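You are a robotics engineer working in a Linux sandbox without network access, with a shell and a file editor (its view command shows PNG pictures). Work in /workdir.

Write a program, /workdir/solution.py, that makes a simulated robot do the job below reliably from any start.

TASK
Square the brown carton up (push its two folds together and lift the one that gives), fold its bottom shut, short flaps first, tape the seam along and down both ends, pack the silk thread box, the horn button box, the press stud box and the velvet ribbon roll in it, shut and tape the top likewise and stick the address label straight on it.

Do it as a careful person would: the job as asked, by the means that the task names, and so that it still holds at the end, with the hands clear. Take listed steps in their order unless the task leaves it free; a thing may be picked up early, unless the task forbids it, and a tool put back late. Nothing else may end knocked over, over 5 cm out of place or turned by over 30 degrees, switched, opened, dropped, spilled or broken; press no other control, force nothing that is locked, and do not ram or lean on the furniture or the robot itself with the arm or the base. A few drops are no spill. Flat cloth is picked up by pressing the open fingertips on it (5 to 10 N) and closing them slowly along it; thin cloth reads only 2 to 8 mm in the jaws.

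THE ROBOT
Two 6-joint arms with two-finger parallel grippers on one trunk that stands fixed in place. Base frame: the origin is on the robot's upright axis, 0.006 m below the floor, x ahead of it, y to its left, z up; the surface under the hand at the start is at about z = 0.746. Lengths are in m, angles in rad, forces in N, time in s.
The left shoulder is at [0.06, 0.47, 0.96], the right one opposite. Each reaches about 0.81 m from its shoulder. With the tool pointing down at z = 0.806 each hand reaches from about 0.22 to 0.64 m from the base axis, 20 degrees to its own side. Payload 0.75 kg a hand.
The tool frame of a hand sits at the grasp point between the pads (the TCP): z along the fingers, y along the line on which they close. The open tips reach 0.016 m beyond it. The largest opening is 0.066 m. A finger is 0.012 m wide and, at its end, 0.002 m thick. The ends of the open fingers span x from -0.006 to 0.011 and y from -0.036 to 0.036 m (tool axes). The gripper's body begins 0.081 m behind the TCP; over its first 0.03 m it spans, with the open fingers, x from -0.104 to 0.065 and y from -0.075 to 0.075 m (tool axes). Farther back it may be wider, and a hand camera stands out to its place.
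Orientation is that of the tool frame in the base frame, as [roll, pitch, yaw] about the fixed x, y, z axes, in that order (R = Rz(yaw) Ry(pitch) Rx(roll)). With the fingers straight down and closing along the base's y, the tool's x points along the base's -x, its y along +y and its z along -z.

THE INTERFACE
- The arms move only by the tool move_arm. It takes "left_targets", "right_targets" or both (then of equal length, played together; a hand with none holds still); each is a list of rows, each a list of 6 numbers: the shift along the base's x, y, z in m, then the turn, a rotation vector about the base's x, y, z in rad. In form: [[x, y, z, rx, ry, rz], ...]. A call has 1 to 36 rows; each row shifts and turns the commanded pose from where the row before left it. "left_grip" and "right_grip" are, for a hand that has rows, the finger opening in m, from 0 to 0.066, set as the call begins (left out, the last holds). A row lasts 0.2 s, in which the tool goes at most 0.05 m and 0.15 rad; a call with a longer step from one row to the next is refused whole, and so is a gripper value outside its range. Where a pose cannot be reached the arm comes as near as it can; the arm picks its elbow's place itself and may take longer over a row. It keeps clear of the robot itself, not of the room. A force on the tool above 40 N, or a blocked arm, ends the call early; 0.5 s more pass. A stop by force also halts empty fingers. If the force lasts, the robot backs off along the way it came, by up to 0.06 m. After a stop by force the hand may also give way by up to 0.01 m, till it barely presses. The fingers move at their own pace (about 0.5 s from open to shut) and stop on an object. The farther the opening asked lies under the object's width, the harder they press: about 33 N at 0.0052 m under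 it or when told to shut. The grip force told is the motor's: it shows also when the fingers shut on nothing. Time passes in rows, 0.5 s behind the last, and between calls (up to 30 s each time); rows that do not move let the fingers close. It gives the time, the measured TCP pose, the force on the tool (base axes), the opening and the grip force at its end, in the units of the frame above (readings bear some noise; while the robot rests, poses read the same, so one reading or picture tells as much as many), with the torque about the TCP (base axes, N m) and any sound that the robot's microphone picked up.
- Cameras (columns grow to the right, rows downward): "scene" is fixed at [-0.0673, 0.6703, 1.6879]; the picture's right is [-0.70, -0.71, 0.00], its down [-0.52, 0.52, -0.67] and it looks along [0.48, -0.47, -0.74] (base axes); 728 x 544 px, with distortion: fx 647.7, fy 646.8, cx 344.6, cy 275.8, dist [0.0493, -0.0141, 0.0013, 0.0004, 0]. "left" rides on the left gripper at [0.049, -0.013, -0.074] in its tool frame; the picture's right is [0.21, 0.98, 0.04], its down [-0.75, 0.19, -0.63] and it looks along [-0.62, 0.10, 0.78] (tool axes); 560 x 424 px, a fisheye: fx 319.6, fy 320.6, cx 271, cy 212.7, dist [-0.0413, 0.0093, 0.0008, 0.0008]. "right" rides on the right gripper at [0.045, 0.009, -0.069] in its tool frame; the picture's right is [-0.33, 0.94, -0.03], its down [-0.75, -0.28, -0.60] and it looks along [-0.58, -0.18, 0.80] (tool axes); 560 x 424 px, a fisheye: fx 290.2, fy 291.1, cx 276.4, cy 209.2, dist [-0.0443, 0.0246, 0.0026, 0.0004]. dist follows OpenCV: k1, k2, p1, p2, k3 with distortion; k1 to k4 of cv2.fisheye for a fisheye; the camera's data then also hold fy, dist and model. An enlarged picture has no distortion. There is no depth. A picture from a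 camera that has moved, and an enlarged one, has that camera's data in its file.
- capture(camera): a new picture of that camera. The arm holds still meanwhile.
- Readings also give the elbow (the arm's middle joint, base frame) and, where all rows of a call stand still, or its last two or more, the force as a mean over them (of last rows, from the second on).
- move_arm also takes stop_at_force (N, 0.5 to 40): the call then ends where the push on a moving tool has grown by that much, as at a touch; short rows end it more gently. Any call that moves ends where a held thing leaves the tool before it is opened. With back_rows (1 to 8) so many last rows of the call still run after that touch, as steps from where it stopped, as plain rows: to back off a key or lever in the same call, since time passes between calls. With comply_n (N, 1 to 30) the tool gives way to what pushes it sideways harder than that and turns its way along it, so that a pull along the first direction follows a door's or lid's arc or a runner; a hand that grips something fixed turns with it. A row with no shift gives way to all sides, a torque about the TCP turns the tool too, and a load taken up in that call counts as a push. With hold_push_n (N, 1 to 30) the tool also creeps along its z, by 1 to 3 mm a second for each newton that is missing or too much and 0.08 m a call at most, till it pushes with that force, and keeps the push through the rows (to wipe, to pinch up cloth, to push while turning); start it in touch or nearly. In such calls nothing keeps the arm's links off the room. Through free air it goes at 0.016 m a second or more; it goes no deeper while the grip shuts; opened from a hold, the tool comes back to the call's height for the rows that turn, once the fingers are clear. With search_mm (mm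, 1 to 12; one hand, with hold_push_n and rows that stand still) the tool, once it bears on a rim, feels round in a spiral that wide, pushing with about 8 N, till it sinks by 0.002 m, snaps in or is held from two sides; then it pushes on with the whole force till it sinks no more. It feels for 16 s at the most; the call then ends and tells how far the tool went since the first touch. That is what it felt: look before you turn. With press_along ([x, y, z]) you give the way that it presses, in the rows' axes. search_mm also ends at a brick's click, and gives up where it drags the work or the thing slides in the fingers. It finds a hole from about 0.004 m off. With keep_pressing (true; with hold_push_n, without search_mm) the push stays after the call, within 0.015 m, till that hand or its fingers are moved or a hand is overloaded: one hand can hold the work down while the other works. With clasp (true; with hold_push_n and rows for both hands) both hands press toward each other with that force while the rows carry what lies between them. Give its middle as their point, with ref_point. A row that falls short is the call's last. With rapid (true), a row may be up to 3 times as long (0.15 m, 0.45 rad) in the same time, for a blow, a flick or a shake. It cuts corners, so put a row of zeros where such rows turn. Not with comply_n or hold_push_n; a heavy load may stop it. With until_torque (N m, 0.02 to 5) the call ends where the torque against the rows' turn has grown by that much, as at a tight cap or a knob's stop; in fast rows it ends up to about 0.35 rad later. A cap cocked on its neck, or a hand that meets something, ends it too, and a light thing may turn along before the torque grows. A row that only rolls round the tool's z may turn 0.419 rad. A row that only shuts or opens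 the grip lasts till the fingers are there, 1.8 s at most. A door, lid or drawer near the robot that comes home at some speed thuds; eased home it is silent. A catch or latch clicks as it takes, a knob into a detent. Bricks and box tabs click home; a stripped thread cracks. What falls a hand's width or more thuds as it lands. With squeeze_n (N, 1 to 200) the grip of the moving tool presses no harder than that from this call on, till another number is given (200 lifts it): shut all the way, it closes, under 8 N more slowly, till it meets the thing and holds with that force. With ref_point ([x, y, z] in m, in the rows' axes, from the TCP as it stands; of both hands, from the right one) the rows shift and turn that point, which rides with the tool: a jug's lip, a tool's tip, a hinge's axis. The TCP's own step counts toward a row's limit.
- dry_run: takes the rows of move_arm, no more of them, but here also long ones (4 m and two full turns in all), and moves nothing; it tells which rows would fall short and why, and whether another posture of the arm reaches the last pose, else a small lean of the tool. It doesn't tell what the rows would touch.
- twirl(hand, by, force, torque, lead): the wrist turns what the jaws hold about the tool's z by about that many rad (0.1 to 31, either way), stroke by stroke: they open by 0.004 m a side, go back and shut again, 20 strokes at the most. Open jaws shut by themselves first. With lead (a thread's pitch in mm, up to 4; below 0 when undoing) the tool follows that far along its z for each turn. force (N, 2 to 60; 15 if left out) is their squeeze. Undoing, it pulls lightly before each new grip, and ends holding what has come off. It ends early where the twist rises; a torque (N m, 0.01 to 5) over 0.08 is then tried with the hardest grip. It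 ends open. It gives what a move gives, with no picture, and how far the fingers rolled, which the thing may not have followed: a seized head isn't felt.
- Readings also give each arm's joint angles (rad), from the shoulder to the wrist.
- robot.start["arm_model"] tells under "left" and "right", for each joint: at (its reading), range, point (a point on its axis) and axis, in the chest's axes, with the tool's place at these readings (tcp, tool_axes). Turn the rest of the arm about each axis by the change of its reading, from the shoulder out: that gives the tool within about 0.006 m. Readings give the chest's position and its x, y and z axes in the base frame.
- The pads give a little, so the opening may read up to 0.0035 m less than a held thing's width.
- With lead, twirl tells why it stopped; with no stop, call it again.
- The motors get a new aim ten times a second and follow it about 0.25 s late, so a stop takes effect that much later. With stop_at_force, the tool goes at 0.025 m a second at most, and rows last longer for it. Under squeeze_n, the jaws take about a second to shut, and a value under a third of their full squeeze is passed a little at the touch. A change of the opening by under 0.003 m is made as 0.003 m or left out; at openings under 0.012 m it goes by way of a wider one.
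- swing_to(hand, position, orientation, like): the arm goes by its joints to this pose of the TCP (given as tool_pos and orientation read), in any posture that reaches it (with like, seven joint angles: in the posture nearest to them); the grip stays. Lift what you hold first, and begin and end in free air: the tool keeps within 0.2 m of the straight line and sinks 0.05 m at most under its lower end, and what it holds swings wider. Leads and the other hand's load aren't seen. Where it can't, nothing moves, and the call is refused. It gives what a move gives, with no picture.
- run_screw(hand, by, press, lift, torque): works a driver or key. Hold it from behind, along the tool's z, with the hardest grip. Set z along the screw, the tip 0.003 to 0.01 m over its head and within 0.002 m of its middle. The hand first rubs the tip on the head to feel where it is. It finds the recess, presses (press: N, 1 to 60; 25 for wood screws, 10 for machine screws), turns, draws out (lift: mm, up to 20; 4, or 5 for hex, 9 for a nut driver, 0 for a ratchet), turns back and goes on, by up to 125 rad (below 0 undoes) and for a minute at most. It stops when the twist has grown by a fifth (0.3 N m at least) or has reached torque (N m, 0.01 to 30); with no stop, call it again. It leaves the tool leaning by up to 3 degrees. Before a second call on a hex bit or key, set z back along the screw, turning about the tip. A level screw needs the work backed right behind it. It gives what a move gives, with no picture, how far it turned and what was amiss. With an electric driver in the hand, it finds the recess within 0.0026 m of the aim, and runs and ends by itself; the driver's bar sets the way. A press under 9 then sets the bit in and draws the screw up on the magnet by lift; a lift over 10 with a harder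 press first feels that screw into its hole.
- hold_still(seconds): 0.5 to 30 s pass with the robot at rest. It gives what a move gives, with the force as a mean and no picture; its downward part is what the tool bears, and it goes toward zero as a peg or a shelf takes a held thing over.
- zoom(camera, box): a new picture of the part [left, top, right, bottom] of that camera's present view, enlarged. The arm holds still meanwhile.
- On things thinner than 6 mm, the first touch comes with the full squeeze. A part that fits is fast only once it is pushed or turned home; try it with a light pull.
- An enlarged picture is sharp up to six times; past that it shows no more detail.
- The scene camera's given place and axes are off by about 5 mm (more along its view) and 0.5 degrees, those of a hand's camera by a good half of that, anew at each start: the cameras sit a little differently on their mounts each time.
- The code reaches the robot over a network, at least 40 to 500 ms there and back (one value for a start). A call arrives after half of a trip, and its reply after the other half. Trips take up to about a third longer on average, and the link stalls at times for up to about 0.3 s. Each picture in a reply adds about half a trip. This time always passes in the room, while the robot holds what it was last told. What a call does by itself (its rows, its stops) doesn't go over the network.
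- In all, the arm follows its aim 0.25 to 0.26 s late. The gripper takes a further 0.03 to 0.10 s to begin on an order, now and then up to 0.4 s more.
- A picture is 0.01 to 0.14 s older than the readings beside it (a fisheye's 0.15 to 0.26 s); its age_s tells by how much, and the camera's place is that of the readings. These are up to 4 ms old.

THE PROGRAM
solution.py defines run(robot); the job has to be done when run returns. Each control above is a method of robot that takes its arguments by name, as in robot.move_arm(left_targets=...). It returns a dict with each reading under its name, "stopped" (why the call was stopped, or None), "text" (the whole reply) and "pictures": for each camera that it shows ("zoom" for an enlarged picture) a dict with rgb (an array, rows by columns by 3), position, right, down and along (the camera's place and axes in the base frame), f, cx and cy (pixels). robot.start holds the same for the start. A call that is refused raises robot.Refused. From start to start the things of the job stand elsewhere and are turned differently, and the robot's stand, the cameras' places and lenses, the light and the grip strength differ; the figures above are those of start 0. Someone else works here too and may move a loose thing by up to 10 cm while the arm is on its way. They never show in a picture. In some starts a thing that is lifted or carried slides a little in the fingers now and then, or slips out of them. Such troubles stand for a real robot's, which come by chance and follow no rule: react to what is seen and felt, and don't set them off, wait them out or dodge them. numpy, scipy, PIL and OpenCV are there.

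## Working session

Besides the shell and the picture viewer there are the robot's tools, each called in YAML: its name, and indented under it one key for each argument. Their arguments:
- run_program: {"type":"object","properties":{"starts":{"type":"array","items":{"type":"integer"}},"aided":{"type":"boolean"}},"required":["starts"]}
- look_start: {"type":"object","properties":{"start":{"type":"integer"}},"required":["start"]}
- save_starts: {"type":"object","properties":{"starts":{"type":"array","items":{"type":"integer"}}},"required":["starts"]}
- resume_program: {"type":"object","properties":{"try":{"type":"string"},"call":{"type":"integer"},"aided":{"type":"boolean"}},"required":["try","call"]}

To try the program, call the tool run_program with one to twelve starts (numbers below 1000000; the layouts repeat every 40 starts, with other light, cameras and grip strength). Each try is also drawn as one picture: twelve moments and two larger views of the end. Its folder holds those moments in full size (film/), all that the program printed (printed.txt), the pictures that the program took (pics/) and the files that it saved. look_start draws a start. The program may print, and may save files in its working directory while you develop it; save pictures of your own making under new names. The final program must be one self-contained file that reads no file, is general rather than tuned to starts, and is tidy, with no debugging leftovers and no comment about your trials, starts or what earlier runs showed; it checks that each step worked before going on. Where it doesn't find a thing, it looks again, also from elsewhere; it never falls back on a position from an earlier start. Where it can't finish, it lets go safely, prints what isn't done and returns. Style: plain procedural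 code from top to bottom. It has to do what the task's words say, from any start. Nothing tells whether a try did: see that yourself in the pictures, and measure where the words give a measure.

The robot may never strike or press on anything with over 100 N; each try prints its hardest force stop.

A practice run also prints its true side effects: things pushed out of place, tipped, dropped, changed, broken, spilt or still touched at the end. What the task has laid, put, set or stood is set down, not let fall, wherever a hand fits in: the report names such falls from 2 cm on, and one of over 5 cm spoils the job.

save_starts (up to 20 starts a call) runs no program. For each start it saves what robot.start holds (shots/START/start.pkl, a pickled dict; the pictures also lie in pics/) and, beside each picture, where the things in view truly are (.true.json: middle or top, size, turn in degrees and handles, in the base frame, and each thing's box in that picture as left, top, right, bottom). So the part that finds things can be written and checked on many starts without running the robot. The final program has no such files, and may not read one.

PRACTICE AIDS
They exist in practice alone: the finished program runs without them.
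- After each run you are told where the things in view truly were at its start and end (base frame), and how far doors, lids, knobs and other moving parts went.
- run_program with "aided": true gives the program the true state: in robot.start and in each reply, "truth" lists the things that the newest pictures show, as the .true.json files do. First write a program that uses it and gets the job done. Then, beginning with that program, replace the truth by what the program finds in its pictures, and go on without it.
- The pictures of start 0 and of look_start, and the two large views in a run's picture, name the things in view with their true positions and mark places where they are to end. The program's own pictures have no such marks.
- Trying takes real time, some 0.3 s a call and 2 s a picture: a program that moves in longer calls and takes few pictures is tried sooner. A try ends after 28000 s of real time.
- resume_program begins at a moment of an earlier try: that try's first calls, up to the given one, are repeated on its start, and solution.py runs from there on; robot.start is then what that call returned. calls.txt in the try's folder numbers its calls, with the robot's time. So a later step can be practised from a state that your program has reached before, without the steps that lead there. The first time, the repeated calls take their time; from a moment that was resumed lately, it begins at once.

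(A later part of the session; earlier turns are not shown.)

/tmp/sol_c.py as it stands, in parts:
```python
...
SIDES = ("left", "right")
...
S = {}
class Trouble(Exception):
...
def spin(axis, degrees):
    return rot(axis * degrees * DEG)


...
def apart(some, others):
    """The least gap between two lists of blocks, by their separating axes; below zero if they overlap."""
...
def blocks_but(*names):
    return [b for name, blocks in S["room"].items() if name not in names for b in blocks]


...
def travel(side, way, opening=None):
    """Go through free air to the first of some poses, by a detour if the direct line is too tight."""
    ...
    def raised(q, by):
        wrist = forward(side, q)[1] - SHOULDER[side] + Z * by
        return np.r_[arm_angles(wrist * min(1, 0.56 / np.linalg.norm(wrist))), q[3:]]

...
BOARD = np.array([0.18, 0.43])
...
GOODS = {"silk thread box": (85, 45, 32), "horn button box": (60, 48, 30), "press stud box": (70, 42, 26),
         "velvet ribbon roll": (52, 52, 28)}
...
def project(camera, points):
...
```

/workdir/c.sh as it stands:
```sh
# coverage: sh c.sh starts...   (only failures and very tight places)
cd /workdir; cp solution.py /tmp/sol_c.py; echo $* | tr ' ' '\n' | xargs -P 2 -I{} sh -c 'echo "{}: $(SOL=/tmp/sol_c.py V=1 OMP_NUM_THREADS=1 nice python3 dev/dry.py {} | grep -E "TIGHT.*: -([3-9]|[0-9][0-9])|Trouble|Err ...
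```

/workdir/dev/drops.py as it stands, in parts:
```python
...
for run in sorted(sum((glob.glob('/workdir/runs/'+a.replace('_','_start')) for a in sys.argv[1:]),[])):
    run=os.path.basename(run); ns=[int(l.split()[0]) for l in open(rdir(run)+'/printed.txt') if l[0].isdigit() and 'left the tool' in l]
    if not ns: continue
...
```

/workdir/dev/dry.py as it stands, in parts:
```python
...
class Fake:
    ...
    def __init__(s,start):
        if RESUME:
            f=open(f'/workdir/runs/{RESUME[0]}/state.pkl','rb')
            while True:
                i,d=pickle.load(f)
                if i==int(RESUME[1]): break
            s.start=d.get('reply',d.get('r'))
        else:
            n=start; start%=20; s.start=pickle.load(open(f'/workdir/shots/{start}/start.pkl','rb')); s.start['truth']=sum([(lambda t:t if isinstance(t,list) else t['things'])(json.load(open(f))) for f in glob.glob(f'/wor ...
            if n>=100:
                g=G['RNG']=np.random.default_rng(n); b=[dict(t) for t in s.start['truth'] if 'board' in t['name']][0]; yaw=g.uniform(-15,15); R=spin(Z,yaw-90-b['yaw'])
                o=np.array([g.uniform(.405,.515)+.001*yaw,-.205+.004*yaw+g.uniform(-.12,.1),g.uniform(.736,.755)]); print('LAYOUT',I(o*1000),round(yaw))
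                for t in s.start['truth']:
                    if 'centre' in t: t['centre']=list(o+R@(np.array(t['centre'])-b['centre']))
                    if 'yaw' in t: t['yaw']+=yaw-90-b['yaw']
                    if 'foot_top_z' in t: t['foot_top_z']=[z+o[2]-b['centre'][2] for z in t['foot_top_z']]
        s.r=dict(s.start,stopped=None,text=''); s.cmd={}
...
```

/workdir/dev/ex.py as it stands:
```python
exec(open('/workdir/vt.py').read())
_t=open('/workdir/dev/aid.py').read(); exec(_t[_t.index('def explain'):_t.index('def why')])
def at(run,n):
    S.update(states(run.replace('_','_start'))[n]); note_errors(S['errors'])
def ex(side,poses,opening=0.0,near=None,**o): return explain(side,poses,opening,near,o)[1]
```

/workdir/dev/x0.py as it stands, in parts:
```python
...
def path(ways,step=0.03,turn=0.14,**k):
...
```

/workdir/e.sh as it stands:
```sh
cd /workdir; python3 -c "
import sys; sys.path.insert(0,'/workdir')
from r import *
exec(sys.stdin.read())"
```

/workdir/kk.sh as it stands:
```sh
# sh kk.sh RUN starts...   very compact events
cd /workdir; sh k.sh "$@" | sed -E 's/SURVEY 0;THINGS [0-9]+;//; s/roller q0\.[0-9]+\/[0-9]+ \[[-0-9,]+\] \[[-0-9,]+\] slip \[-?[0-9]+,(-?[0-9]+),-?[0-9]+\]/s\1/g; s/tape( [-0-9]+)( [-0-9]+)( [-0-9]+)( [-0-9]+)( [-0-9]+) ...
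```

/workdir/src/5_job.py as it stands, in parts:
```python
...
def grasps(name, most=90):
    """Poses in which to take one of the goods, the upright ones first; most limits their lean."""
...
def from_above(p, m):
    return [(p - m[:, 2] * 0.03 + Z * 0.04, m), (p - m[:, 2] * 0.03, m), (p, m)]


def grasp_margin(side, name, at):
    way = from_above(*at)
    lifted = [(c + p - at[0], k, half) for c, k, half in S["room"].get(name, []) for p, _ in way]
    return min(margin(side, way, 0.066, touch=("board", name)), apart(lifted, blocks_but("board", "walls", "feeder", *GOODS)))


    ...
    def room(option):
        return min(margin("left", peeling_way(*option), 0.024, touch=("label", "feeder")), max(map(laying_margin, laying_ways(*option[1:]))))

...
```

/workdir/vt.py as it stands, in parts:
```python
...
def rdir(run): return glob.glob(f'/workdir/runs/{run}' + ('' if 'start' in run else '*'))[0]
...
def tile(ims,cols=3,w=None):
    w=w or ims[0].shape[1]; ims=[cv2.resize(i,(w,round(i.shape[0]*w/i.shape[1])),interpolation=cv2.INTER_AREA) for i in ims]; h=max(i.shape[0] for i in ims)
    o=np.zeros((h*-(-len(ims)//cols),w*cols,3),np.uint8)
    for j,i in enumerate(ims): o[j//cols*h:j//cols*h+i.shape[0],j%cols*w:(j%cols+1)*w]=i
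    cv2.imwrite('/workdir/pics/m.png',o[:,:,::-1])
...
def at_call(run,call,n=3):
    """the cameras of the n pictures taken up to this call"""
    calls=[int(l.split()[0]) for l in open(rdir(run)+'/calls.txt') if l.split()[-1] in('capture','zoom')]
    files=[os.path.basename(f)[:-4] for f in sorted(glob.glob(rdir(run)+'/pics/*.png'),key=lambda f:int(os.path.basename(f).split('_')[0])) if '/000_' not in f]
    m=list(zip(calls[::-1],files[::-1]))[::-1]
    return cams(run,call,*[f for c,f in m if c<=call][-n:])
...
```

```bash
cd /workdir && sh e.sh <<'EOF'
rep(R,'''            yield [raised(start, by), raised(end, by)]
''','''            yield [raised(start, by), raised(end, by)]
            yield [q - np.eye(6)[1] * 2 * by for q in (start, end)]
''')
EOF
python3 - <<'EOF'
p='/workdir/dev/dry.py'; t=open(p).read()
t=t.replace("o=np.array([g.uniform(.405,.515)+.001*yaw,-.205+.004*yaw+g.uniform(-.12,.1),g.uniform(.736,.755)])","o=spin(Z,yaw)@[g.uniform(.415,.518),g.uniform(-.295,-.04-.004*(yaw+15)),g.uniform(.736,.755)]")
open(p,'w').write(t)
EOF
cat > dev/cramp.py <<'EOF'
exec(open('/workdir/dev/ex.py').read())
import re
g=np.random.default_rng(int(sys.argv[1])); tot=bad=0
for run in sys.argv[2:]:
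    n0=int(re.search(r'STAGE silk at (\d+)',open(rdir(run.replace('_','_start'))+'/printed.txt').read())[1]); at(run,n0); o,b=S['board']; room=dict(S['room'])
    for i,name in enumerate(GOODS):
        for rep in range(5):
            S['room']={k:v for k,v in room.items() if k not in list(GOODS)[:i]}; c,k,h=room[name][0]
            for _ in range(200):
                p=c+spin(Z,g.uniform(0,360))@X*g.uniform(.04,.1); S['room'][name]=[(p,k@spin(Z,g.uniform(-20,20)),h)]
                if apart(S['room'][name],blocks_but(name,'board'))>0.003 and np.all(np.abs((p-o)@b)[:2]<BOARD-0.02): break
            else: continue
            best=-1
            for side in SIDES:
                for a in grasps(name):
                    m=grasp_margin(side,name,a)
                    if m>best: best,ba,bs=m,a,side
                    if best>0.004: break
            tot+=1
            if best<0.002: bad+=1; print(run,name[:5],np.round((p-o)@b*1000)[:2],round(best*1000),ex(bs,from_above(*ba),0.066,touch=('board',name))[-45:])
print(bad,'of',tot)
EOF
OMP_NUM_THREADS=1 python3 dev/cramp.py 0 102_0 102_8 102_14 102_16 102_18 102_19 & OMP_NUM_THREADS=1 python3 dev/cramp.py 1 101_5 101_9 101_10 101_15 100_1 100_2; wait
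```

```text
101_5 silk  [-147.  359.] -1 .86] (0.3,1.3,2.7) robot:7 horn button box:-1
101_5 horn  [-77. 359.] 1 09  0.11 -0.99] q5=2.92:11 . press stud box:1
101_10 press [ 21. 383.] -1 0.34 -0.54 -0.77] (-0.7,1.4,-1.1) . feeder:-1
100_1 horn  [-89. 382.] 0 .12 -0.91] (0.4,0.4,-2.3) . press stud box:-0
100_2 silk  [-96. 318.] 0  -0.9 ] (0.6,0.5,0.1) . velvet ribbon roll:-0
100_2 press [ 15. 372.] -3 0.12 -0.7  -0.7 ] (-1.3,0.7,-0.3) . feeder:-3
6 of 120
102_14 press [ -7. 329.] 2  -0.65 -0.74] (-0.8,0.6,1.7) label:12 label:2
102_19 horn  [-156.  386.] -4 .49  0.43 -0.76] q3=3.02:1 q3=3.02:1 robot:-4
102_19 press [-122.  339.] 1 ] (-0.2,0.6,1.4) robot:9 velvet ribbon roll:1
102_19 press [ 30. 383.] -4 08 -0.31 -0.95] feeder:10 feeder:-3 feeder:-4
4 of 115
```

```bash
cd /workdir && sh e.sh <<'EOF'
rep(J,'lambda at: grasp_margin(side, name, at), 0.008)\n        travel(side, from_above(*at), 0.066)','lambda at: grasp_margin(side, name, at), 0.008, -0.005)\n        travel(side, from_above(*at), 0.066)',
 'product(range(-40, 41, 10), range(-24, 25, 8))','product(range(-50, 51, 10), range(-24, 25, 8))',
 '''    if np.nanmin(found) < 0.1:
''','''    if np.nanmin(found) < 0.07:
''')
rep(V,'''from 48 mm down one end''','from 30 mm down one end','(0.012, 0.03, 0.048)','(0.012, 0.03)')
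EOF
sed -i 's/s\/tape( \[-0-9\]+)( \[-0-9\]+)( \[-0-9\]+)( \[-0-9\]+)( \[-0-9\]+)( \[-0-9\]+)\[-0-9 \]\*\/T\\2\\3\\5\\6\/g/s\/tape( [-0-9]+)( [-0-9]+)( [-0-9]+)( [-0-9]+)[-0-9 ]*\/T\\2\\4\/g/' kk.sh; grep -c 'T\\2\\4' kk.sh
ST=12 sh s.sh - survey end | tail -3; cp solution.py /tmp/sol_c.py; (SW=-4 sh c.sh $(seq 100 159) > /tmp/cov.txt 2>&1 &) ; sleep 1; cat dev/tails.py; cat dev/tapes.py
```

```text
1
END 417 1137
exec(open('/workdir/vt.py').read())
import re
ims=[]
for run in sys.argv[1:]:
    run=run.replace('_','_start'); st=states(run); n=0; rips=[]; done=True
    for l in open(rdir(run)+'/printed.txt'):
        if re.match(r'\d+ ',l): n=int(l.split()[0])
        if 'heard' in l and ('rip' in l or 'snap' in l):
            S.update(st[n]); note_errors(S['errors']); c,k=S['carton']; p,m=pose('right'); r=((p+m@S['roller'][0]-c)@k-Z*LID)*1000
            if abs(r[1])>108 and r[2]<0: rips.append(''.join(w.strip()[0] for w in l.split('|')[0].split('heard:')[1].split(','))+str(np.round(r).astype(int).tolist()).replace(' ',''))
            done=False
        if l.strip().startswith('tape') and not done:
            cs=at_call(run,n+4,3); c,k=S['carton']; o=[]
            for s in (-1,1):
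                best=None
                for cam in cs:
                    zs=np.arange(5,75,2.); pts=c+np.array([[(x,s*0.1083,LID-z/1000) for x in (-.01,-.005,.005,.01,-.055,-.045,.045,.055)] for z in zs])@k.T
                    if unit(cam['position']-pts[0,0])@k[:,1]*s>0.25 and in_view(cam,pts.reshape(-1,3),[]).all():
                        t=chroma(cam,pts)@[.5,-.85]; t=t[:,:4].mean(1)-t[:,4:].mean(1)
                        if t[2:8].mean()>0.1 and (best is None or t[2:8].mean()>best[0]): best=t[2:8].mean(),zs[np.argmax(np.r_[t[:-1]<t[2:8].mean()*0.6,True]&(zs>10))]
                o.append(best and best[1])
            if o[0]: print(run,*rips,o); rips=[]; done=True
import sys,re,glob
for r in sys.argv[1:]:
  for f in sorted(glob.glob(f'/workdir/runs/{r}_*/printed.txt')):
    L=[l.split('|')[0] for l in open(f) if 'TIGHT' not in l]; i=0
    for i,l in enumerate(L):
        if 'roller q' in l and re.match(r'\d+ L',L[i+1]) and 'g6' in L[i+1]:
            o=[]
            for m in L[i+2:i+90]:
                if m.strip().startswith('tape'): o.append(' => '+' '.join(m.split()[1:7])); break
                if 'Trouble' in m: o.append(m[:40]); break
                if re.match(r'\d+ L',m): o.append('|') if o and o[-1]!='|' else 0
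                elif re.match(r'\d+ R',m) and o.count('|')<2:
                    h=m.split('heard:')[1] if 'heard' in m else ''; e=[int(x) for x in re.search(r'e\[(.*?)\]',m).group(1).split()]
                    o.append((''.join(w.strip()[0] for w in h.split(','))+f'{round((e[0]**2+e[1]**2)**.5)} ') if h else '.')
            print(f.split('/')[3].replace('start',''),''.join(o))
```

```bash
cd /workdir && sed -n '40,60p' vt.py; ls runs/102_start11/v4[6-9]* runs/101_start11/v3[3-9]* runs/101_start11/v4[0-2]*; cat > /tmp/t1.py <<'EOF'
exec(open('/workdir/vt.py').read())
ims=[]
for run,pat in (('102_start11','v47*_carton'),('101_start11','v[34]*_gun')):
    n=int(os.path.basename(sorted(glob.glob(rdir(run)+f'/{pat}.jpg'))[-1])[1:4]); cs=at_call(run,n,3); g=S['T']['red tape gun']; print(n,g)
    for c in cs:
        u=project(c,np.array(g['centre'])).astype(int); im=cv2.copyMakeBorder(c['rgb'],400,400,400,400,0); ims.append(cv2.resize(im[u[1]+320:u[1]+480,u[0]+290:u[0]+510],(440,320)))
tile(ims)
EOF
python3 /tmp/t1.py
```

```text
def ortho(c,o,m,xr,yr,z,res=0.5):
    y,x=np.mgrid[yr[1]:yr[0]:-res,xr[0]:xr[1]:res]; im=sample((255*(c['rgb']/255.)**.7).astype(np.uint8),project(c,o+np.stack([x,y,x*0+z],-1)@m.T/1000))
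    for gx in range(-(-xr[0]//20)*20,xr[1],20):
        u=int((gx-xr[0])/res); cv2.putText(im,str(gx),(u-10,10),0,0.35,(255,255,0),1)
        for gy in range(-(-yr[0]//20)*20,yr[1],20):
            v=int((yr[1]-gy)/res); cv2.drawMarker(im,(u,v),(0,255,255),cv2.MARKER_CROSS,4); cv2.putText(im,str(gy),(1,v+3),0,0.35,(255,255,0),1)
    return im
def cams(run,call,*files):
    st=states(run); S.update(st[call]); note_errors(S['errors'])
    return [prepared(f.split('_')[1].replace('zoom','scene'),loadpic(f'{rdir(run)}/pics/{f}.png')) for f in files]
def at_call(run,call,n=3):
    """the cameras of the n pictures taken up to this call"""
    calls=[int(l.split()[0]) for l in open(rdir(run)+'/calls.txt') if l.split()[-1] in('capture','zoom')]
    files=[os.path.basename(f)[:-4] for f in sorted(glob.glob(rdir(run)+'/pics/*.png'),key=lambda f:int(os.path.basename(f).split('_')[0])) if '/000_' not in f]
    m=list(zip(calls[::-1],files[::-1]))[::-1]
    return cams(run,call,*[f for c,f in m if c<=call][-n:])
S['taped']=False
runs/101_start11/v344_carton.jpg
runs/101_start11/v369_carton.jpg
runs/101_start11/v389_gun.jpg
runs/101_start11/v411_gun.jpg
runs/102_start11/v476_carton.jpg
476 {'name': 'red tape gun', 'centre': [0.488, -0.649, 0.801], 'size': [0.307, 0.125, 0.058], 'yaw': 158.0, 'tilt': 90, 'foot_top_z': [0.688, 0.915], 'handles': [[0.575, -0.684, 0.784]]}
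455 {'name': 'red tape gun', 'centre': [0.579, -0.523, 0.801], 'size': [0.307, 0.125, 0.058], 'yaw': 105.0, 'tilt': 90, 'foot_top_z': [0.688, 0.915], 'handles': [[0.603, -0.614, 0.784]]}
```

View /workdir/pics/m.png

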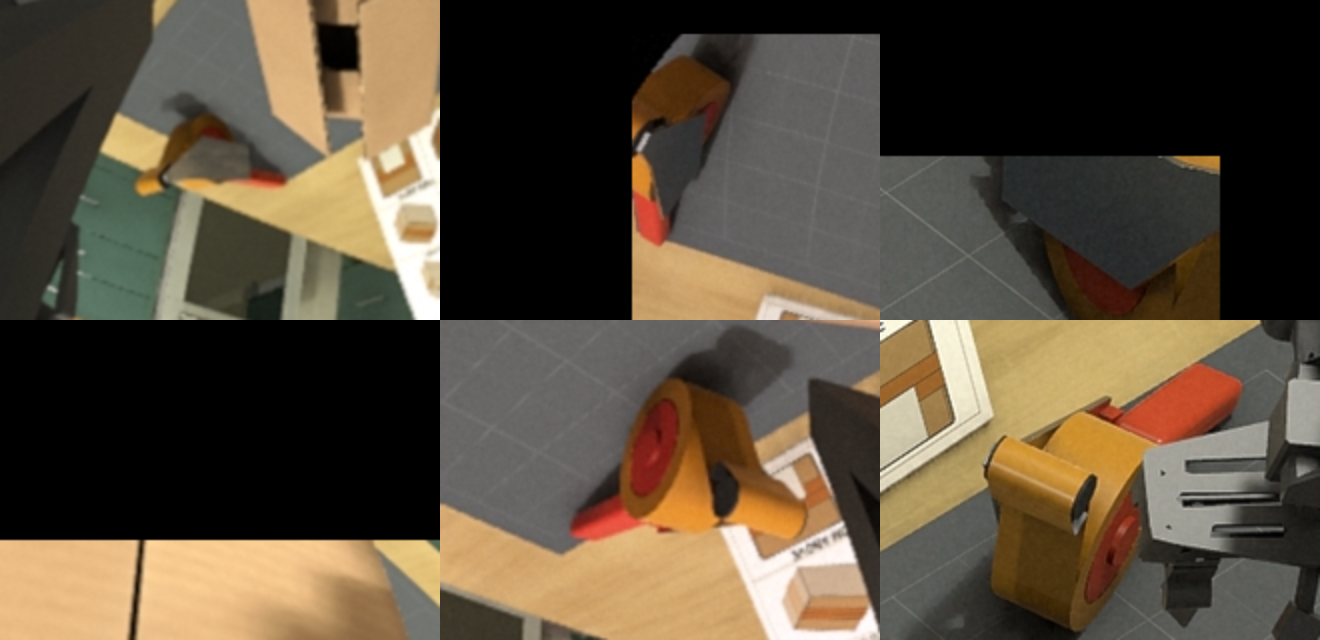

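```bash
cd /workdir; cat /tmp/cov.txt | tail -80; wc -l src/*.py; ps aux | grep python | head
```

```text
   279 src/1_arm.py
   227 src/2_room.py
    74 src/3_things.py
   564 src/4_sight.py
  1175 src/5_job.py
  2319 total
agent    25810  0.0  0.0   3660  2420 ?        S    15:06   0:00 xargs -P 2 -I{} sh -c echo "{}: $(SOL=/tmp/sol_c.py V=1 OMP_NUM_THREADS=1 nice python3 dev/dry.py {} | grep -E "TIGHT.*: -([3-9]|[0-9][0-9])|Trouble|Error|STAGE|LAYOUT|DRAG" | awk "/STAGE/{st=\$2;next}{printf \"[%s] %s; \",st,\$0}" | sed -E "s/ +/ /g; s/\[square\] ASIDE |TIGHT |Trouble: |there is no room to |\[\] LAYOUT //g; s/ \([0-9]+s\)//g")"
agent    25996  0.0  0.1   5260  4204 ?        S    15:12   0:00 sh -c echo "125: $(SOL=/tmp/sol_c.py V=1 OMP_NUM_THREADS=1 nice python3 dev/dry.py 125 | grep -E "TIGHT.*: -([3-9]|[0-9][0-9])|Trouble|Error|STAGE|LAYOUT|DRAG" | awk "/STAGE/{st=\$2;next}{printf \"[%s] %s; \",st,\$0}" | sed -E "s/ +/ /g; s/\[square\] ASIDE |TIGHT |Trouble: |there is no room to |\[\] LAYOUT //g; s/ \([0-9]+s\)//g")"
agent    25997  0.0  0.0   5260  2024 ?        S    15:12   0:00 sh -c echo "125: $(SOL=/tmp/sol_c.py V=1 OMP_NUM_THREADS=1 nice python3 dev/dry.py 125 | grep -E "TIGHT.*: -([3-9]|[0-9][0-9])|Trouble|Error|STAGE|LAYOUT|DRAG" | awk "/STAGE/{st=\$2;next}{printf \"[%s] %s; \",st,\$0}" | sed -E "s/ +/ /g; s/\[square\] ASIDE |TIGHT |Trouble: |there is no room to |\[\] LAYOUT //g; s/ \([0-9]+s\)//g")"
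agent    26002  0.0  0.1   5260  4204 ?        S    15:12   0:00 sh -c echo "126: $(SOL=/tmp/sol_c.py V=1 OMP_NUM_THREADS=1 nice python3 dev/dry.py 126 | grep -E "TIGHT.*: -([3-9]|[0-9][0-9])|Trouble|Error|STAGE|LAYOUT|DRAG" | awk "/STAGE/{st=\$2;next}{printf \"[%s] %s; \",st,\$0}" | sed -E "s/ +/ /g; s/\[square\] ASIDE |TIGHT |Trouble: |there is no room to |\[\] LAYOUT //g; s/ \([0-9]+s\)//g")"
agent    26003  0.0  0.0   5260  2088 ?        S    15:12   0:00 sh -c echo "126: $(SOL=/tmp/sol_c.py V=1 OMP_NUM_THREADS=1 nice python3 dev/dry.py 126 | grep -E "TIGHT.*: -([3-9]|[0-9][0-9])|Trouble|Error|STAGE|LAYOUT|DRAG" | awk "/STAGE/{st=\$2;next}{printf \"[%s] %s; \",st,\$0}" | sed -E "s/ +/ /g; s/\[square\] ASIDE |TIGHT |Trouble: |there is no room to |\[\] LAYOUT //g; s/ \([0-9]+s\)//g")"
agent    26020  0.0  0.0   4320  2672 ?        S    15:12   0:00 grep python
```

```bash
cd /workdir; cat src/1_arm.py src/2_room.py
```

```text
import math
from contextlib import suppress
from itertools import groupby, product

import cv2
import numpy as np
from scipy import ndimage
from scipy.linalg import block_diag
from scipy.spatial import KDTree
from scipy.spatial.transform import Rotation

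X, Y, Z = np.eye(3)
DEG = np.pi / 180
SIDES = ("left", "right")
SHOULDER = {"left": np.array([0.06, 0.47, 0.96]), "right": np.array([0.06, -0.47, 0.96])}
MIRROR = {"left": np.array([-1, 1, 1, -1, 1, -1]), "right": np.ones(6)}
UPPER, BEND, FORE, HAND = 0.30585, 0.19595, 0.3, 0.1997
LOW = np.array([-3.0, -1.75, 0.36, -3.0, -1.78, -3.0])
HIGH = np.array([3.0, 1.21, 3.05, 3.0, 2.16, 3.0])
STIFFNESS = np.array([150, 265, 227, 60, 100, 10])
TIP = np.array([0.002, 0, 0.016])

BASE = {side: (SHOULDER[side], np.eye(3)) for side in SIDES}
ZERO = {side: np.zeros(6) for side in SIDES}
S = {}


class Trouble(Exception):
    """A step can't be done, or didn't work."""


# ---------------------------------------------------------------- geometry

def unit(v):
    v = np.asarray(v, float)
    return v / np.linalg.norm(v)


def rot(v):
    x, y, z = v
    a = math.sqrt(x * x + y * y + z * z) + 1e-12
    k = np.array([[0, -z, y], [z, 0, -x], [-y, x, 0]]) / a
    return np.eye(3) + math.sin(a) * k + (1 - math.cos(a)) * k @ k


def rotvec(m):
    return Rotation.from_matrix(m).as_rotvec()


def frame(z, x):
    """Tool axes with the fingers along z and the camera's side toward x."""
    z = unit(z)
    x = unit(x - np.dot(x, z) * z)
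    return np.column_stack([x, np.cross(z, x), z])


def spin(axis, degrees):
    return rot(axis * degrees * DEG)


def tool(tilt, heading, roll):
    """Tool axes that are tilted from straight down toward a heading; at roll 0 the camera is underneath."""
    return spin(Z, heading) @ spin(Y, 180 - tilt) @ spin(Z, roll)


def heading_of(v):
    return math.atan2(v[1], v[0]) / DEG


# ---------------------------------------------------------------- arms
# A pose is (place of the fingertips' middle, tool axes). BASE and ZERO hold where each arm truly stands
# and what its joint readings lack, as far as the cameras have shown.

def chain(q, shoulder, axes):
    """Elbow, wrist, fingertips and tool axes at these joint angles."""
    base = axes @ rot(Z * q[0])
    elbow = shoulder + base @ rot(Y * (q[1] + BEND)) @ Z * UPPER
    arm = base @ rot(Y * (q[1] + q[2]))
    wrist = elbow + arm @ Z * FORE
    m = arm @ rot(Z * q[3]) @ rot(Y * q[4]) @ rot(Z * q[5])
    return elbow, wrist, wrist + m @ (Z * HAND + TIP), m


def forward(side, q):
    return chain(q, *BASE[side])


def as_read(side, q):
    """The pose that the robot takes the hand to have at these joint angles."""
    return chain(q - ZERO[side], SHOULDER[side], np.eye(3))[2:]


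def arm_angles(wrist):
    """The first three joint angles for the wrist at a place, counted from the shoulder."""
    d = np.linalg.norm(wrist)
    e = math.acos((d * d - UPPER ** 2 - FORE ** 2) / (2 * UPPER * FORE))
    lift = math.acos(wrist[2] / d) - math.atan2(FORE * math.sin(e), UPPER + FORE * math.cos(e))
    return math.atan2(wrist[1], wrist[0]), lift - BEND, e + BEND


def within_range(side, q):
    return min((q - ZERO[side] - LOW).min(), (HIGH + ZERO[side] - q).min())


def posture(side, p, m, bend=0):
    """The joint angles that reach a pose, with the wrist bent down (1), up (-1) or either way; or None."""
    shoulder, axes = BASE[side]
    wrist = (p - m @ (Z * HAND + TIP) - shoulder) @ axes
    if not 0.05 < np.linalg.norm(wrist) < UPPER + FORE:
        return None
    q0, q1, q2 = arm_angles(wrist)
    n = (axes @ rot(Z * q0) @ rot(Y * (q1 + q2))).T @ m
    for s in [bend] if bend else (1, -1):
        q = np.array([q0, q1, q2, math.atan2(s * n[1, 2], s * n[0, 2]),
                      s * math.atan2(math.hypot(n[0, 2], n[1, 2]), n[2, 2]), math.atan2(s * n[2, 1], -s * n[2, 0])])
        if within_range(side, q) > 0:
            return q
    return None


def next_posture(side, p, m, last):
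    """The joint angles for a pose that the arm comes to from others without a jump, or None.
    Where the wrist is all but straight, it goes on with the lesser twist."""
    found = []
    for bend in (np.sign(last[4]), -np.sign(last[4])):
        q = posture(side, p, m, bend)
        if q is not None and (np.abs(q - last).max() < 1.6 or abs(q[4]) + abs(last[4]) < 0.3 and np.abs(q - last).max() < 3):
            found.append(q)
            if abs(q[4]) + abs(last[4]) > 0.1:
                break
    return min(found, key=lambda q: abs(q[3]), default=None)


def joints(side):
    return np.delete(np.array(S["reply"][side + "_joint angles"], float), 2) * MIRROR[side] + ZERO[side]


def pose(side):
    return forward(side, joints(side))[2:]


def aim(side):
    """Where the hand was last sent."""
    return S[side]["aim"]


def width(side):
    return S["reply"][side + "_grip_width"]


def reset_aim(side):
    """Take up the arm from where it stopped."""
    q, drag = joints(side), np.zeros(6)
    S[side] = dict(sent=as_read(side, q + lead(side, q, drag)), aim=pose(side), q=q, drag=drag, trim=np.zeros(6), known=False)


def lead(side, q, drag):
    """By how much the joints must be led to make up for their sag and friction."""
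    r = np.linalg.norm((forward(side, q)[1] - SHOULDER[side])[:2]) - 0.45
    sag = np.array([0, 24 + 62 * r, 6.3, 0, 0, 0])
    friction = np.array([3.4, 20 + 35 * r, 9 + 10 * r, 4, 5, 4])
    return (friction * drag - sag) / 1000


def pushing(side, p, m, force):
    """The pose to aim at so that the fingertips, held up at p, push with a force."""
    q = posture(side, p, m)
    if q is None:
        return p, m
    torque = np.array([(forward(side, q + d)[2] - p) @ force for d in np.eye(6) * 1e-5]) / 1e-5
    return forward(side, np.clip(q + torque / STIFFNESS, LOW + ZERO[side] + 0.001, HIGH + ZERO[side] - 0.001))[2:]


def step_between(a, b):
    return np.r_[(b[0] - b[1] @ TIP) - (a[0] - a[1] @ TIP), rotvec(b[1] @ a[1].T)]


def advance(side, arm, q):
    """Move an arm's aim on to these joint angles, and give the row that leads there."""
    drag = np.clip(arm["drag"] + (q - arm["q"]) / 0.002, -1, 1)
    trim = arm["trim"] * np.exp(-np.abs(q - arm["q"]).max() / 0.5)
    sent = as_read(side, np.clip(q + lead(side, q, drag) + trim, LOW - 0.04 + ZERO[side], HIGH + 0.005 + ZERO[side]))
    row = step_between(arm["sent"], sent)
    arm.update(sent=sent, aim=forward(side, q)[2:], q=q, drag=drag, trim=trim)
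    return row


def drive(routes, **options):
    """Take arms through lists of joint angles."""
    arms = {s: dict(S[s]) for s in routes}
    rows = {s: [] for s in routes}
    for qs in zip(*routes.values()):
        steps = {s: advance(s, arms[s], q) for s, q in zip(routes, qs)}
        parts = 1 + int(max(max(np.linalg.norm(v[:3]) / 0.049, np.linalg.norm(v[3:]) / 0.149) for v in steps.values()))
        for s in routes:
            rows[s] += [(steps[s] / parts).tolist()] * parts
    for i in range(0, max(map(len, rows.values())), 36):
        S["reply"] = S["robot"].move_arm(**{s + "_targets": rows[s][i:i + 36] for s in routes}, **options)
        if S["reply"]["stopped"] or "out of reach" in S["reply"]["text"]:
            for s in SIDES if S["reply"]["stopped"] else routes:
                if s in routes or s not in S["pinned"] or S["reply"][s + "_contact_force"][2] < 15:
                    reset_aim(s)
            raise Trouble(S["reply"]["stopped"] or "a hand fell short")
    for s, arm in arms.items():
        if arm["q"][4] * joints(s)[4] < -0.01:
            arm["q"] = joints(s)
    S.update(arms)


def move(left=None, right=None, step=0.025, turn=0.12, **options):
    """Take one hand or both straight through lists of poses."""
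    ways = {s: [aim(s), *way] for s, way in zip(SIDES, (left, right)) if way is not None}
    routes = {s: [S[s]["q"]] for s in ways}
    for legs in zip(*(zip(way, way[1:]) for way in ways.values())):
        legs = [(p0, m0, p - p0, rotvec(m @ m0.T)) for (p0, m0), (p, m) in legs]
        n = 1 + int(max(max(np.linalg.norm(dp) / step, np.linalg.norm(dm) / turn) for _, _, dp, dm in legs))
        for (s, (p, m, dp, dm)), k in product(zip(ways, legs), np.arange(1, n + 1) / n):
            q = next_posture(s, p + k * dp, rot(k * dm) @ m, routes[s][-1])
            if q is None:
                raise Trouble(f"the {s} hand can't reach {np.round(p + k * dp, 3)}")
            routes[s].append(q)
    drive({s: route[1:] for s, route in routes.items()}, **options)


def go(side, p, m=None, **options):
    move(**{side: [(p, aim(side)[1] if m is None else m)]}, **options)


def shift(side, by, **options):
    go(side, aim(side)[0] + by, **options)


def grip(side, opening, **options):
    move(**{side: [aim(side)] * 3, side + "_grip": opening}, **options)
    return width(side)


def settle(*sides, within=0.0025):
    """In free air, take out what is left between the aim and the reading."""
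    for _ in range(2):
        off = [s for s in sides if np.linalg.norm(aim(s)[0] - pose(s)[0]) > within]
        if not off:
            return
        for s in off:
            arm = S[s]
            arm["trim"] = np.clip(arm["trim"] + arm["q"] - joints(s), -0.08, 0.08)
            arm["q"] = joints(s)
        move(**{s: [aim(s)] for s in off})


def take_up(side, q=None):
    """Swing a free hand to joint angles, or to where it is; after that its commanded pose is known."""
    q = joints(side) if q is None else q
    p, m = as_read(side, q)
    S["reply"] = S["robot"].swing_to(hand=side, position=(p - m @ TIP).tolist(),
                                     orientation=Rotation.from_matrix(m).as_euler("xyz").tolist(),
                                     like=np.insert((q - ZERO[side]) * MIRROR[side], 2, 0).tolist())
    reset_aim(side)
    if S["reply"]["stopped"]:
        raise Trouble(S["reply"]["stopped"])
    S[side].update(sent=(p, m), aim=forward(side, q)[2:], drag=np.array([0, 1, 0.6, 0, 0, 0]), known=True)


def pin(side, p, m, force):
    """Press down on a spot, and keep pressing."""
    way = [] if side in S["pinned"] else [(p, m)]
    S["pinned"][side] = p, m
    move(**{side: way + [pushing(side, p, m, -Z * force)]}, step=0.008)


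def unpin(side):
    p, m = S["pinned"].pop(side)
    move(**{side: [(p, m), (p + Z * 0.018, m), (p + Z * 0.025 - m[:, 2] * 0.03, m)]}, step=0.008)


def wait(seconds):
    while seconds > 0:
        S["reply"] = S["robot"].hold_still(seconds=float(np.clip(seconds, 0.5, 30)))
        seconds -= 30


# ---------------------------------------------------------------- room to move
# A block is (middle, axes, half sizes). S["room"] names lists of blocks; S["held"] has those in each hand.

def block(o, m, low, high):
    """A block from two corners, in mm along the axes m from o."""
    low, high = np.array(low) / 1000, np.array(high) / 1000
    return o + m @ (low + high) / 2, m, (high - low) / 2


def moved(blocks, p, m):
    return [(p + m @ c, m @ k, half) for c, k, half in blocks]


STAND = [block(np.zeros(3), np.eye(3), *corners) for corners in (
    ((-300, -610, 775), (182, 610, 820)), ((-290, -50, 820), (-180, 50, 1600)),
    ((0, 415, 820), (115, 525, 960)), ((0, -525, 820), (115, -415, 960)),
    ((0, 415, 820), (148, 525, 885)), ((0, -525, 820), (148, -415, 885)))]
BODY = [block(-TIP, np.eye(3), *corners) for corners in (
    ((-26, -76, -98), (30, 76, -73)), ((-34, -25, -185), (25, 25, -98)), ((-110, -25, -137), (-34, 25, -93)),
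    ((30, -28, -92), (68, 28, -62)), ((-45, -45, -245), (45, 45, -180)))]
FINGER = np.array([(x, y, z) for z, xs, ys in (
    (16, (-4, 8), (0, 2)), (0, (-8, 12), (1, 9)), (-15, (-13, 17), (2, 16)), (-30, (-19, 24), (4, 23)),
    (-45, (-24, 35), (6, 27)), (-60, (-16, 26), (6, 27))) for x in xs for y in ys]) / 1000 - TIP
FINGER = np.vstack([FINGER, (FINGER[4:] + FINGER[:-4]) / 2])


def fingers(opening):
    finger = FINGER + Y * opening / 2
    return np.vstack([finger, finger * [1, -1, 1]])


def forearm(side, q):
    return block(forward(side, q)[0], rot(Z * q[0]) @ rot(Y * (q[1] + q[2])), (-35, -40, -30), (35, 40, 300))


def upper_arm(side, q):
    return block(SHOULDER[side], rot(Z * q[0]) @ rot(Y * q[1]), (-35, -45, -40), (35, 45, 340))


def arm_blocks(side, q, opening):
    wide = opening * 500
    jaws = [block(-TIP, np.eye(3), (low, -thick - wide, back), (high, thick + wide, front))
            for low, high, thick, back, front in ((-24, 35, 27, -73, -28), (-16, 20, 19, -28, -5), (-7, 11, 8, -5, 16))]
    return moved(BODY + jaws + S["held"][side], *forward(side, q)[2:]) + [forearm(side, q)]


def distance(points, blocks):
    """The least distance of points from blocks; below zero inside one."""
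    if not blocks or not len(points):
        return 1.0
    c, m, half = (np.array(v) for v in zip(*blocks))
    d = np.abs((points - c[:, None]) @ m) - half[:, None]
    deep = d.max(-1).min()
    return deep if deep < 0 else math.sqrt((np.maximum(d, 0) ** 2).sum(-1).min())


def apart(some, others):
    """The least gap between two lists of blocks, by their separating axes; below zero if they overlap."""
    if not some or not others:
        return 1.0
    c, m, a = (np.array(v)[:, None] for v in zip(*some))
    d, k, b = (np.array(v)[None] for v in zip(*others))
    r, t = m.swapaxes(2, 3) @ k, m.swapaxes(2, 3) @ (d - c)[..., None]
    a, b, s = a[..., None], b[:, :, None], np.abs(r) + 1e-6
    u, v = [1, 2, 0], [2, 0, 1]
    faces = np.maximum(np.abs(t) - a - (s * b).sum(3, keepdims=True),
                       np.abs((t * r).sum(2, keepdims=True)) - b - (s * a).sum(2, keepdims=True))
    edges = (np.abs(t[:, :, v] * r[:, :, u] - t[:, :, u] * r[:, :, v]) - a[:, :, u] * s[:, :, v] - a[:, :, v] * s[:, :, u]
             - b[..., u] * s[..., v] - b[..., v] * s[..., u]) / np.sqrt(np.maximum(1 - r * r, 1e-16))
    return np.maximum(faces, edges).max((2, 3)).min()


def other(side):
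    return SIDES[side == "left"]


def blocks_but(*names):
    return [b for name, blocks in S["room"].items() if name not in names for b in blocks]


def clearance(side, q, opening, touch=(), skip=(), near=(), beside=()):
    """The room round an arm. Its fingers and load may meet what touch names and the blocks near;
    beside are the other arm's blocks."""
    p, m = forward(side, q)[2:]
    tips, body, load = p + fingers(opening) @ m.T, [*moved(BODY, p, m), forearm(side, q)], moved(S["held"][side], p, m)
    untouched, robot = blocks_but(*touch, *skip), [(c, k, half + 0.01) for c, k, half in (*STAND, *beside)]
    return min(distance(tips, untouched + robot), apart(load, untouched + robot), apart(body, [*blocks_but(*skip), *near, *robot]),
               apart(body[:4] + load, [upper_arm(side, q)]))


def slack(side, q):
    """How far the joints are from their ends and the wrist from straight, as a length to compare with a clearance."""
    return min(within_range(side, q), abs(q[4]) - 0.1) * 0.1


def postures(side, poses):
    """The least slack and the joint angles along poses. The wrist bends the way that takes less turning, if it can."""
    found = [(-1.0, [])]
    for bend in (1, -1):
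        qs = []
        for at in poses:
            q = next_posture(side, *at, qs[-1]) if qs else posture(side, *at, bend)
            if q is None:
                break
            qs.append(q)
        else:
            found.append((min(slack(side, q) if q[4] * bend > 0 else -0.01 for q in qs), qs))
    return max(found, key=lambda f: min(f[0], 0.02) - 0.0001 * sum(abs(q[3]) for q in f[1][:1]))


def margin(side, poses, opening=0.0, near=None, **options):
    """The least room that an arm has along poses; below zero if it can't go there."""
    least, qs = postures(side, poses)
    for q, blocks in zip(qs, near or [()] * len(qs)):
        least = min(least, clearance(side, q, opening, near=blocks, **options))
        if least < -0.005:
            break
    return least


def resting(side):
    """The blocks of an arm where it is."""
    return arm_blocks(side, joints(side), width(side))


def choose(what, options, score, enough=0.015, least=0.002):
    """The first option that leaves enough room, or else the one that leaves most."""
    best, most = None, least
    for option in options:
        room = score(option)
        if room > most:
            best, most = option, room
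        if room >= enough:
            break
    if best is None:
        raise Trouble(f"there is no room to {what}")
    return best


def choose_pair(what, options, way, score, opening=0.0, enough=0.015):
    """An option for each hand, such that both have room and their ways keep apart."""
    good = {}
    for side in SIDES:
        good[side] = []
        for option in options[side]:
            room = min(score(side, option), enough)
            if room > 0:
                good[side].append((room, option, postures(side, way(side, option))[1]))
            if sum(found[0] >= enough for found in good[side]) >= 25:
                break

    def together(pair):
        left, right = pair
        apart = min(clearance("left", a, 0.0, skip=S["room"], beside=arm_blocks("right", b, opening))
                    for a, b in zip(left[2], right[2]))
        return min(left[0], right[0], apart)

    ranked = [list(enumerate(sorted(good[side], key=lambda found: -found[0])[:25])) for side in SIDES]
    pairs = sorted(product(*ranked), key=lambda pair: pair[0][0] + pair[1][0])
    left, right = choose(what, ((a[1], b[1]) for a, b in pairs), together, enough)
    return {"left": left[1], "right": right[1]}


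def hold(side, name=None, blocks=(), at=None):
    """Note what a hand carries, from its blocks in the room while the hand is at a pose."""
    p, m = at or pose(side)
    S["load"][side], S["held"][side] = name, moved(blocks, -m.T @ p, m.T)


def travel(side, way, opening=None):
    """Go through free air to the first of some poses, by a detour if the direct line is too tight."""
    if not S[side]["known"]:
        with suppress(S["robot"].Refused):
            take_up(side)
    ahead = postures(side, way)[1] or postures(side, way[:1])[1]
    if not ahead:
        raise Trouble(f"the {side} hand can't reach {np.round(way[0][0], 3)}")
    start, end = S[side]["q"], ahead[0]
    beside = resting(other(side))
    wide = max(width(side), opening or 0)
    ends = [(q, clearance(side, q, wide, beside=beside) - 0.004) for q in (start, end)]

    def route(vias):
        stops = [start]
        for q in (*vias, end):
            if q[4] * stops[-1][4] < 0:
                straight = q + (stops[-1] - q) * q[4] / (q[4] - stops[-1][4])
                stops += [straight + np.eye(6)[4] * math.copysign(0.2, bend) for bend in (-q[4], q[4])]
            stops.append(q)
        return [q for a, b in zip(stops, stops[1:]) for q in np.linspace(a, b, int(np.abs(b - a).max() / 0.08) + 2)[1:]]

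    def spare(qs):
        least = 1.0
        for q in qs[::3] + qs[1::3] + qs[2::3]:
            wanted = min(0.035, *(room + 0.04 * np.abs(q - e).max() for e, room in ends))
            least = min(least, clearance(side, q, wide, beside=beside) - wanted)
            if least < -0.015:
                break
        return least

    def raised(q, by):
        wrist = forward(side, q)[1] - SHOULDER[side] + Z * by
        return np.r_[arm_angles(wrist * min(1, 0.56 / np.linalg.norm(wrist))), q[3:]]

    def detours():
        yield []
        for by in (0.05, 0.1, 0.17, 0.25, 0.35):
            yield [raised((start + end) / 2, by)]
            yield [raised(start, by), raised(end, by)]
            yield [q - np.eye(6)[1] * 2 * by for q in (start, end)]
        random = np.random.default_rng(0)
        for spread in np.linspace(0.2, 0.9, 200):
            vias = [np.clip(raised(q, 0.12) + random.normal(0, spread, 6) * [0.5, 0.5, 0.5, 1, 0.6, 1], LOW + 0.15, HIGH - 0.15)
                    for q in (start, end)]
            if all(abs(q[4]) > 0.2 for q in vias):
                yield vias

    qs = choose(f"move the {side} hand", map(route, detours()), spare, enough=0, least=-0.015)
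    # The wrist passes through straight by its bend alone; a swing does that more surely than rows.
    for _, part in groupby([q for q in qs[:-1] if abs(q[4]) > 0.15] + qs[-1:], lambda q: q[4] > 0):
        part = list(part)
        if part[0][4] * S[side]["q"][4] < 0:
            with suppress(S["robot"].Refused):
                take_up(side, part[0])
        drive({side: part}, **({} if opening is None else {side + "_grip": opening}))
```

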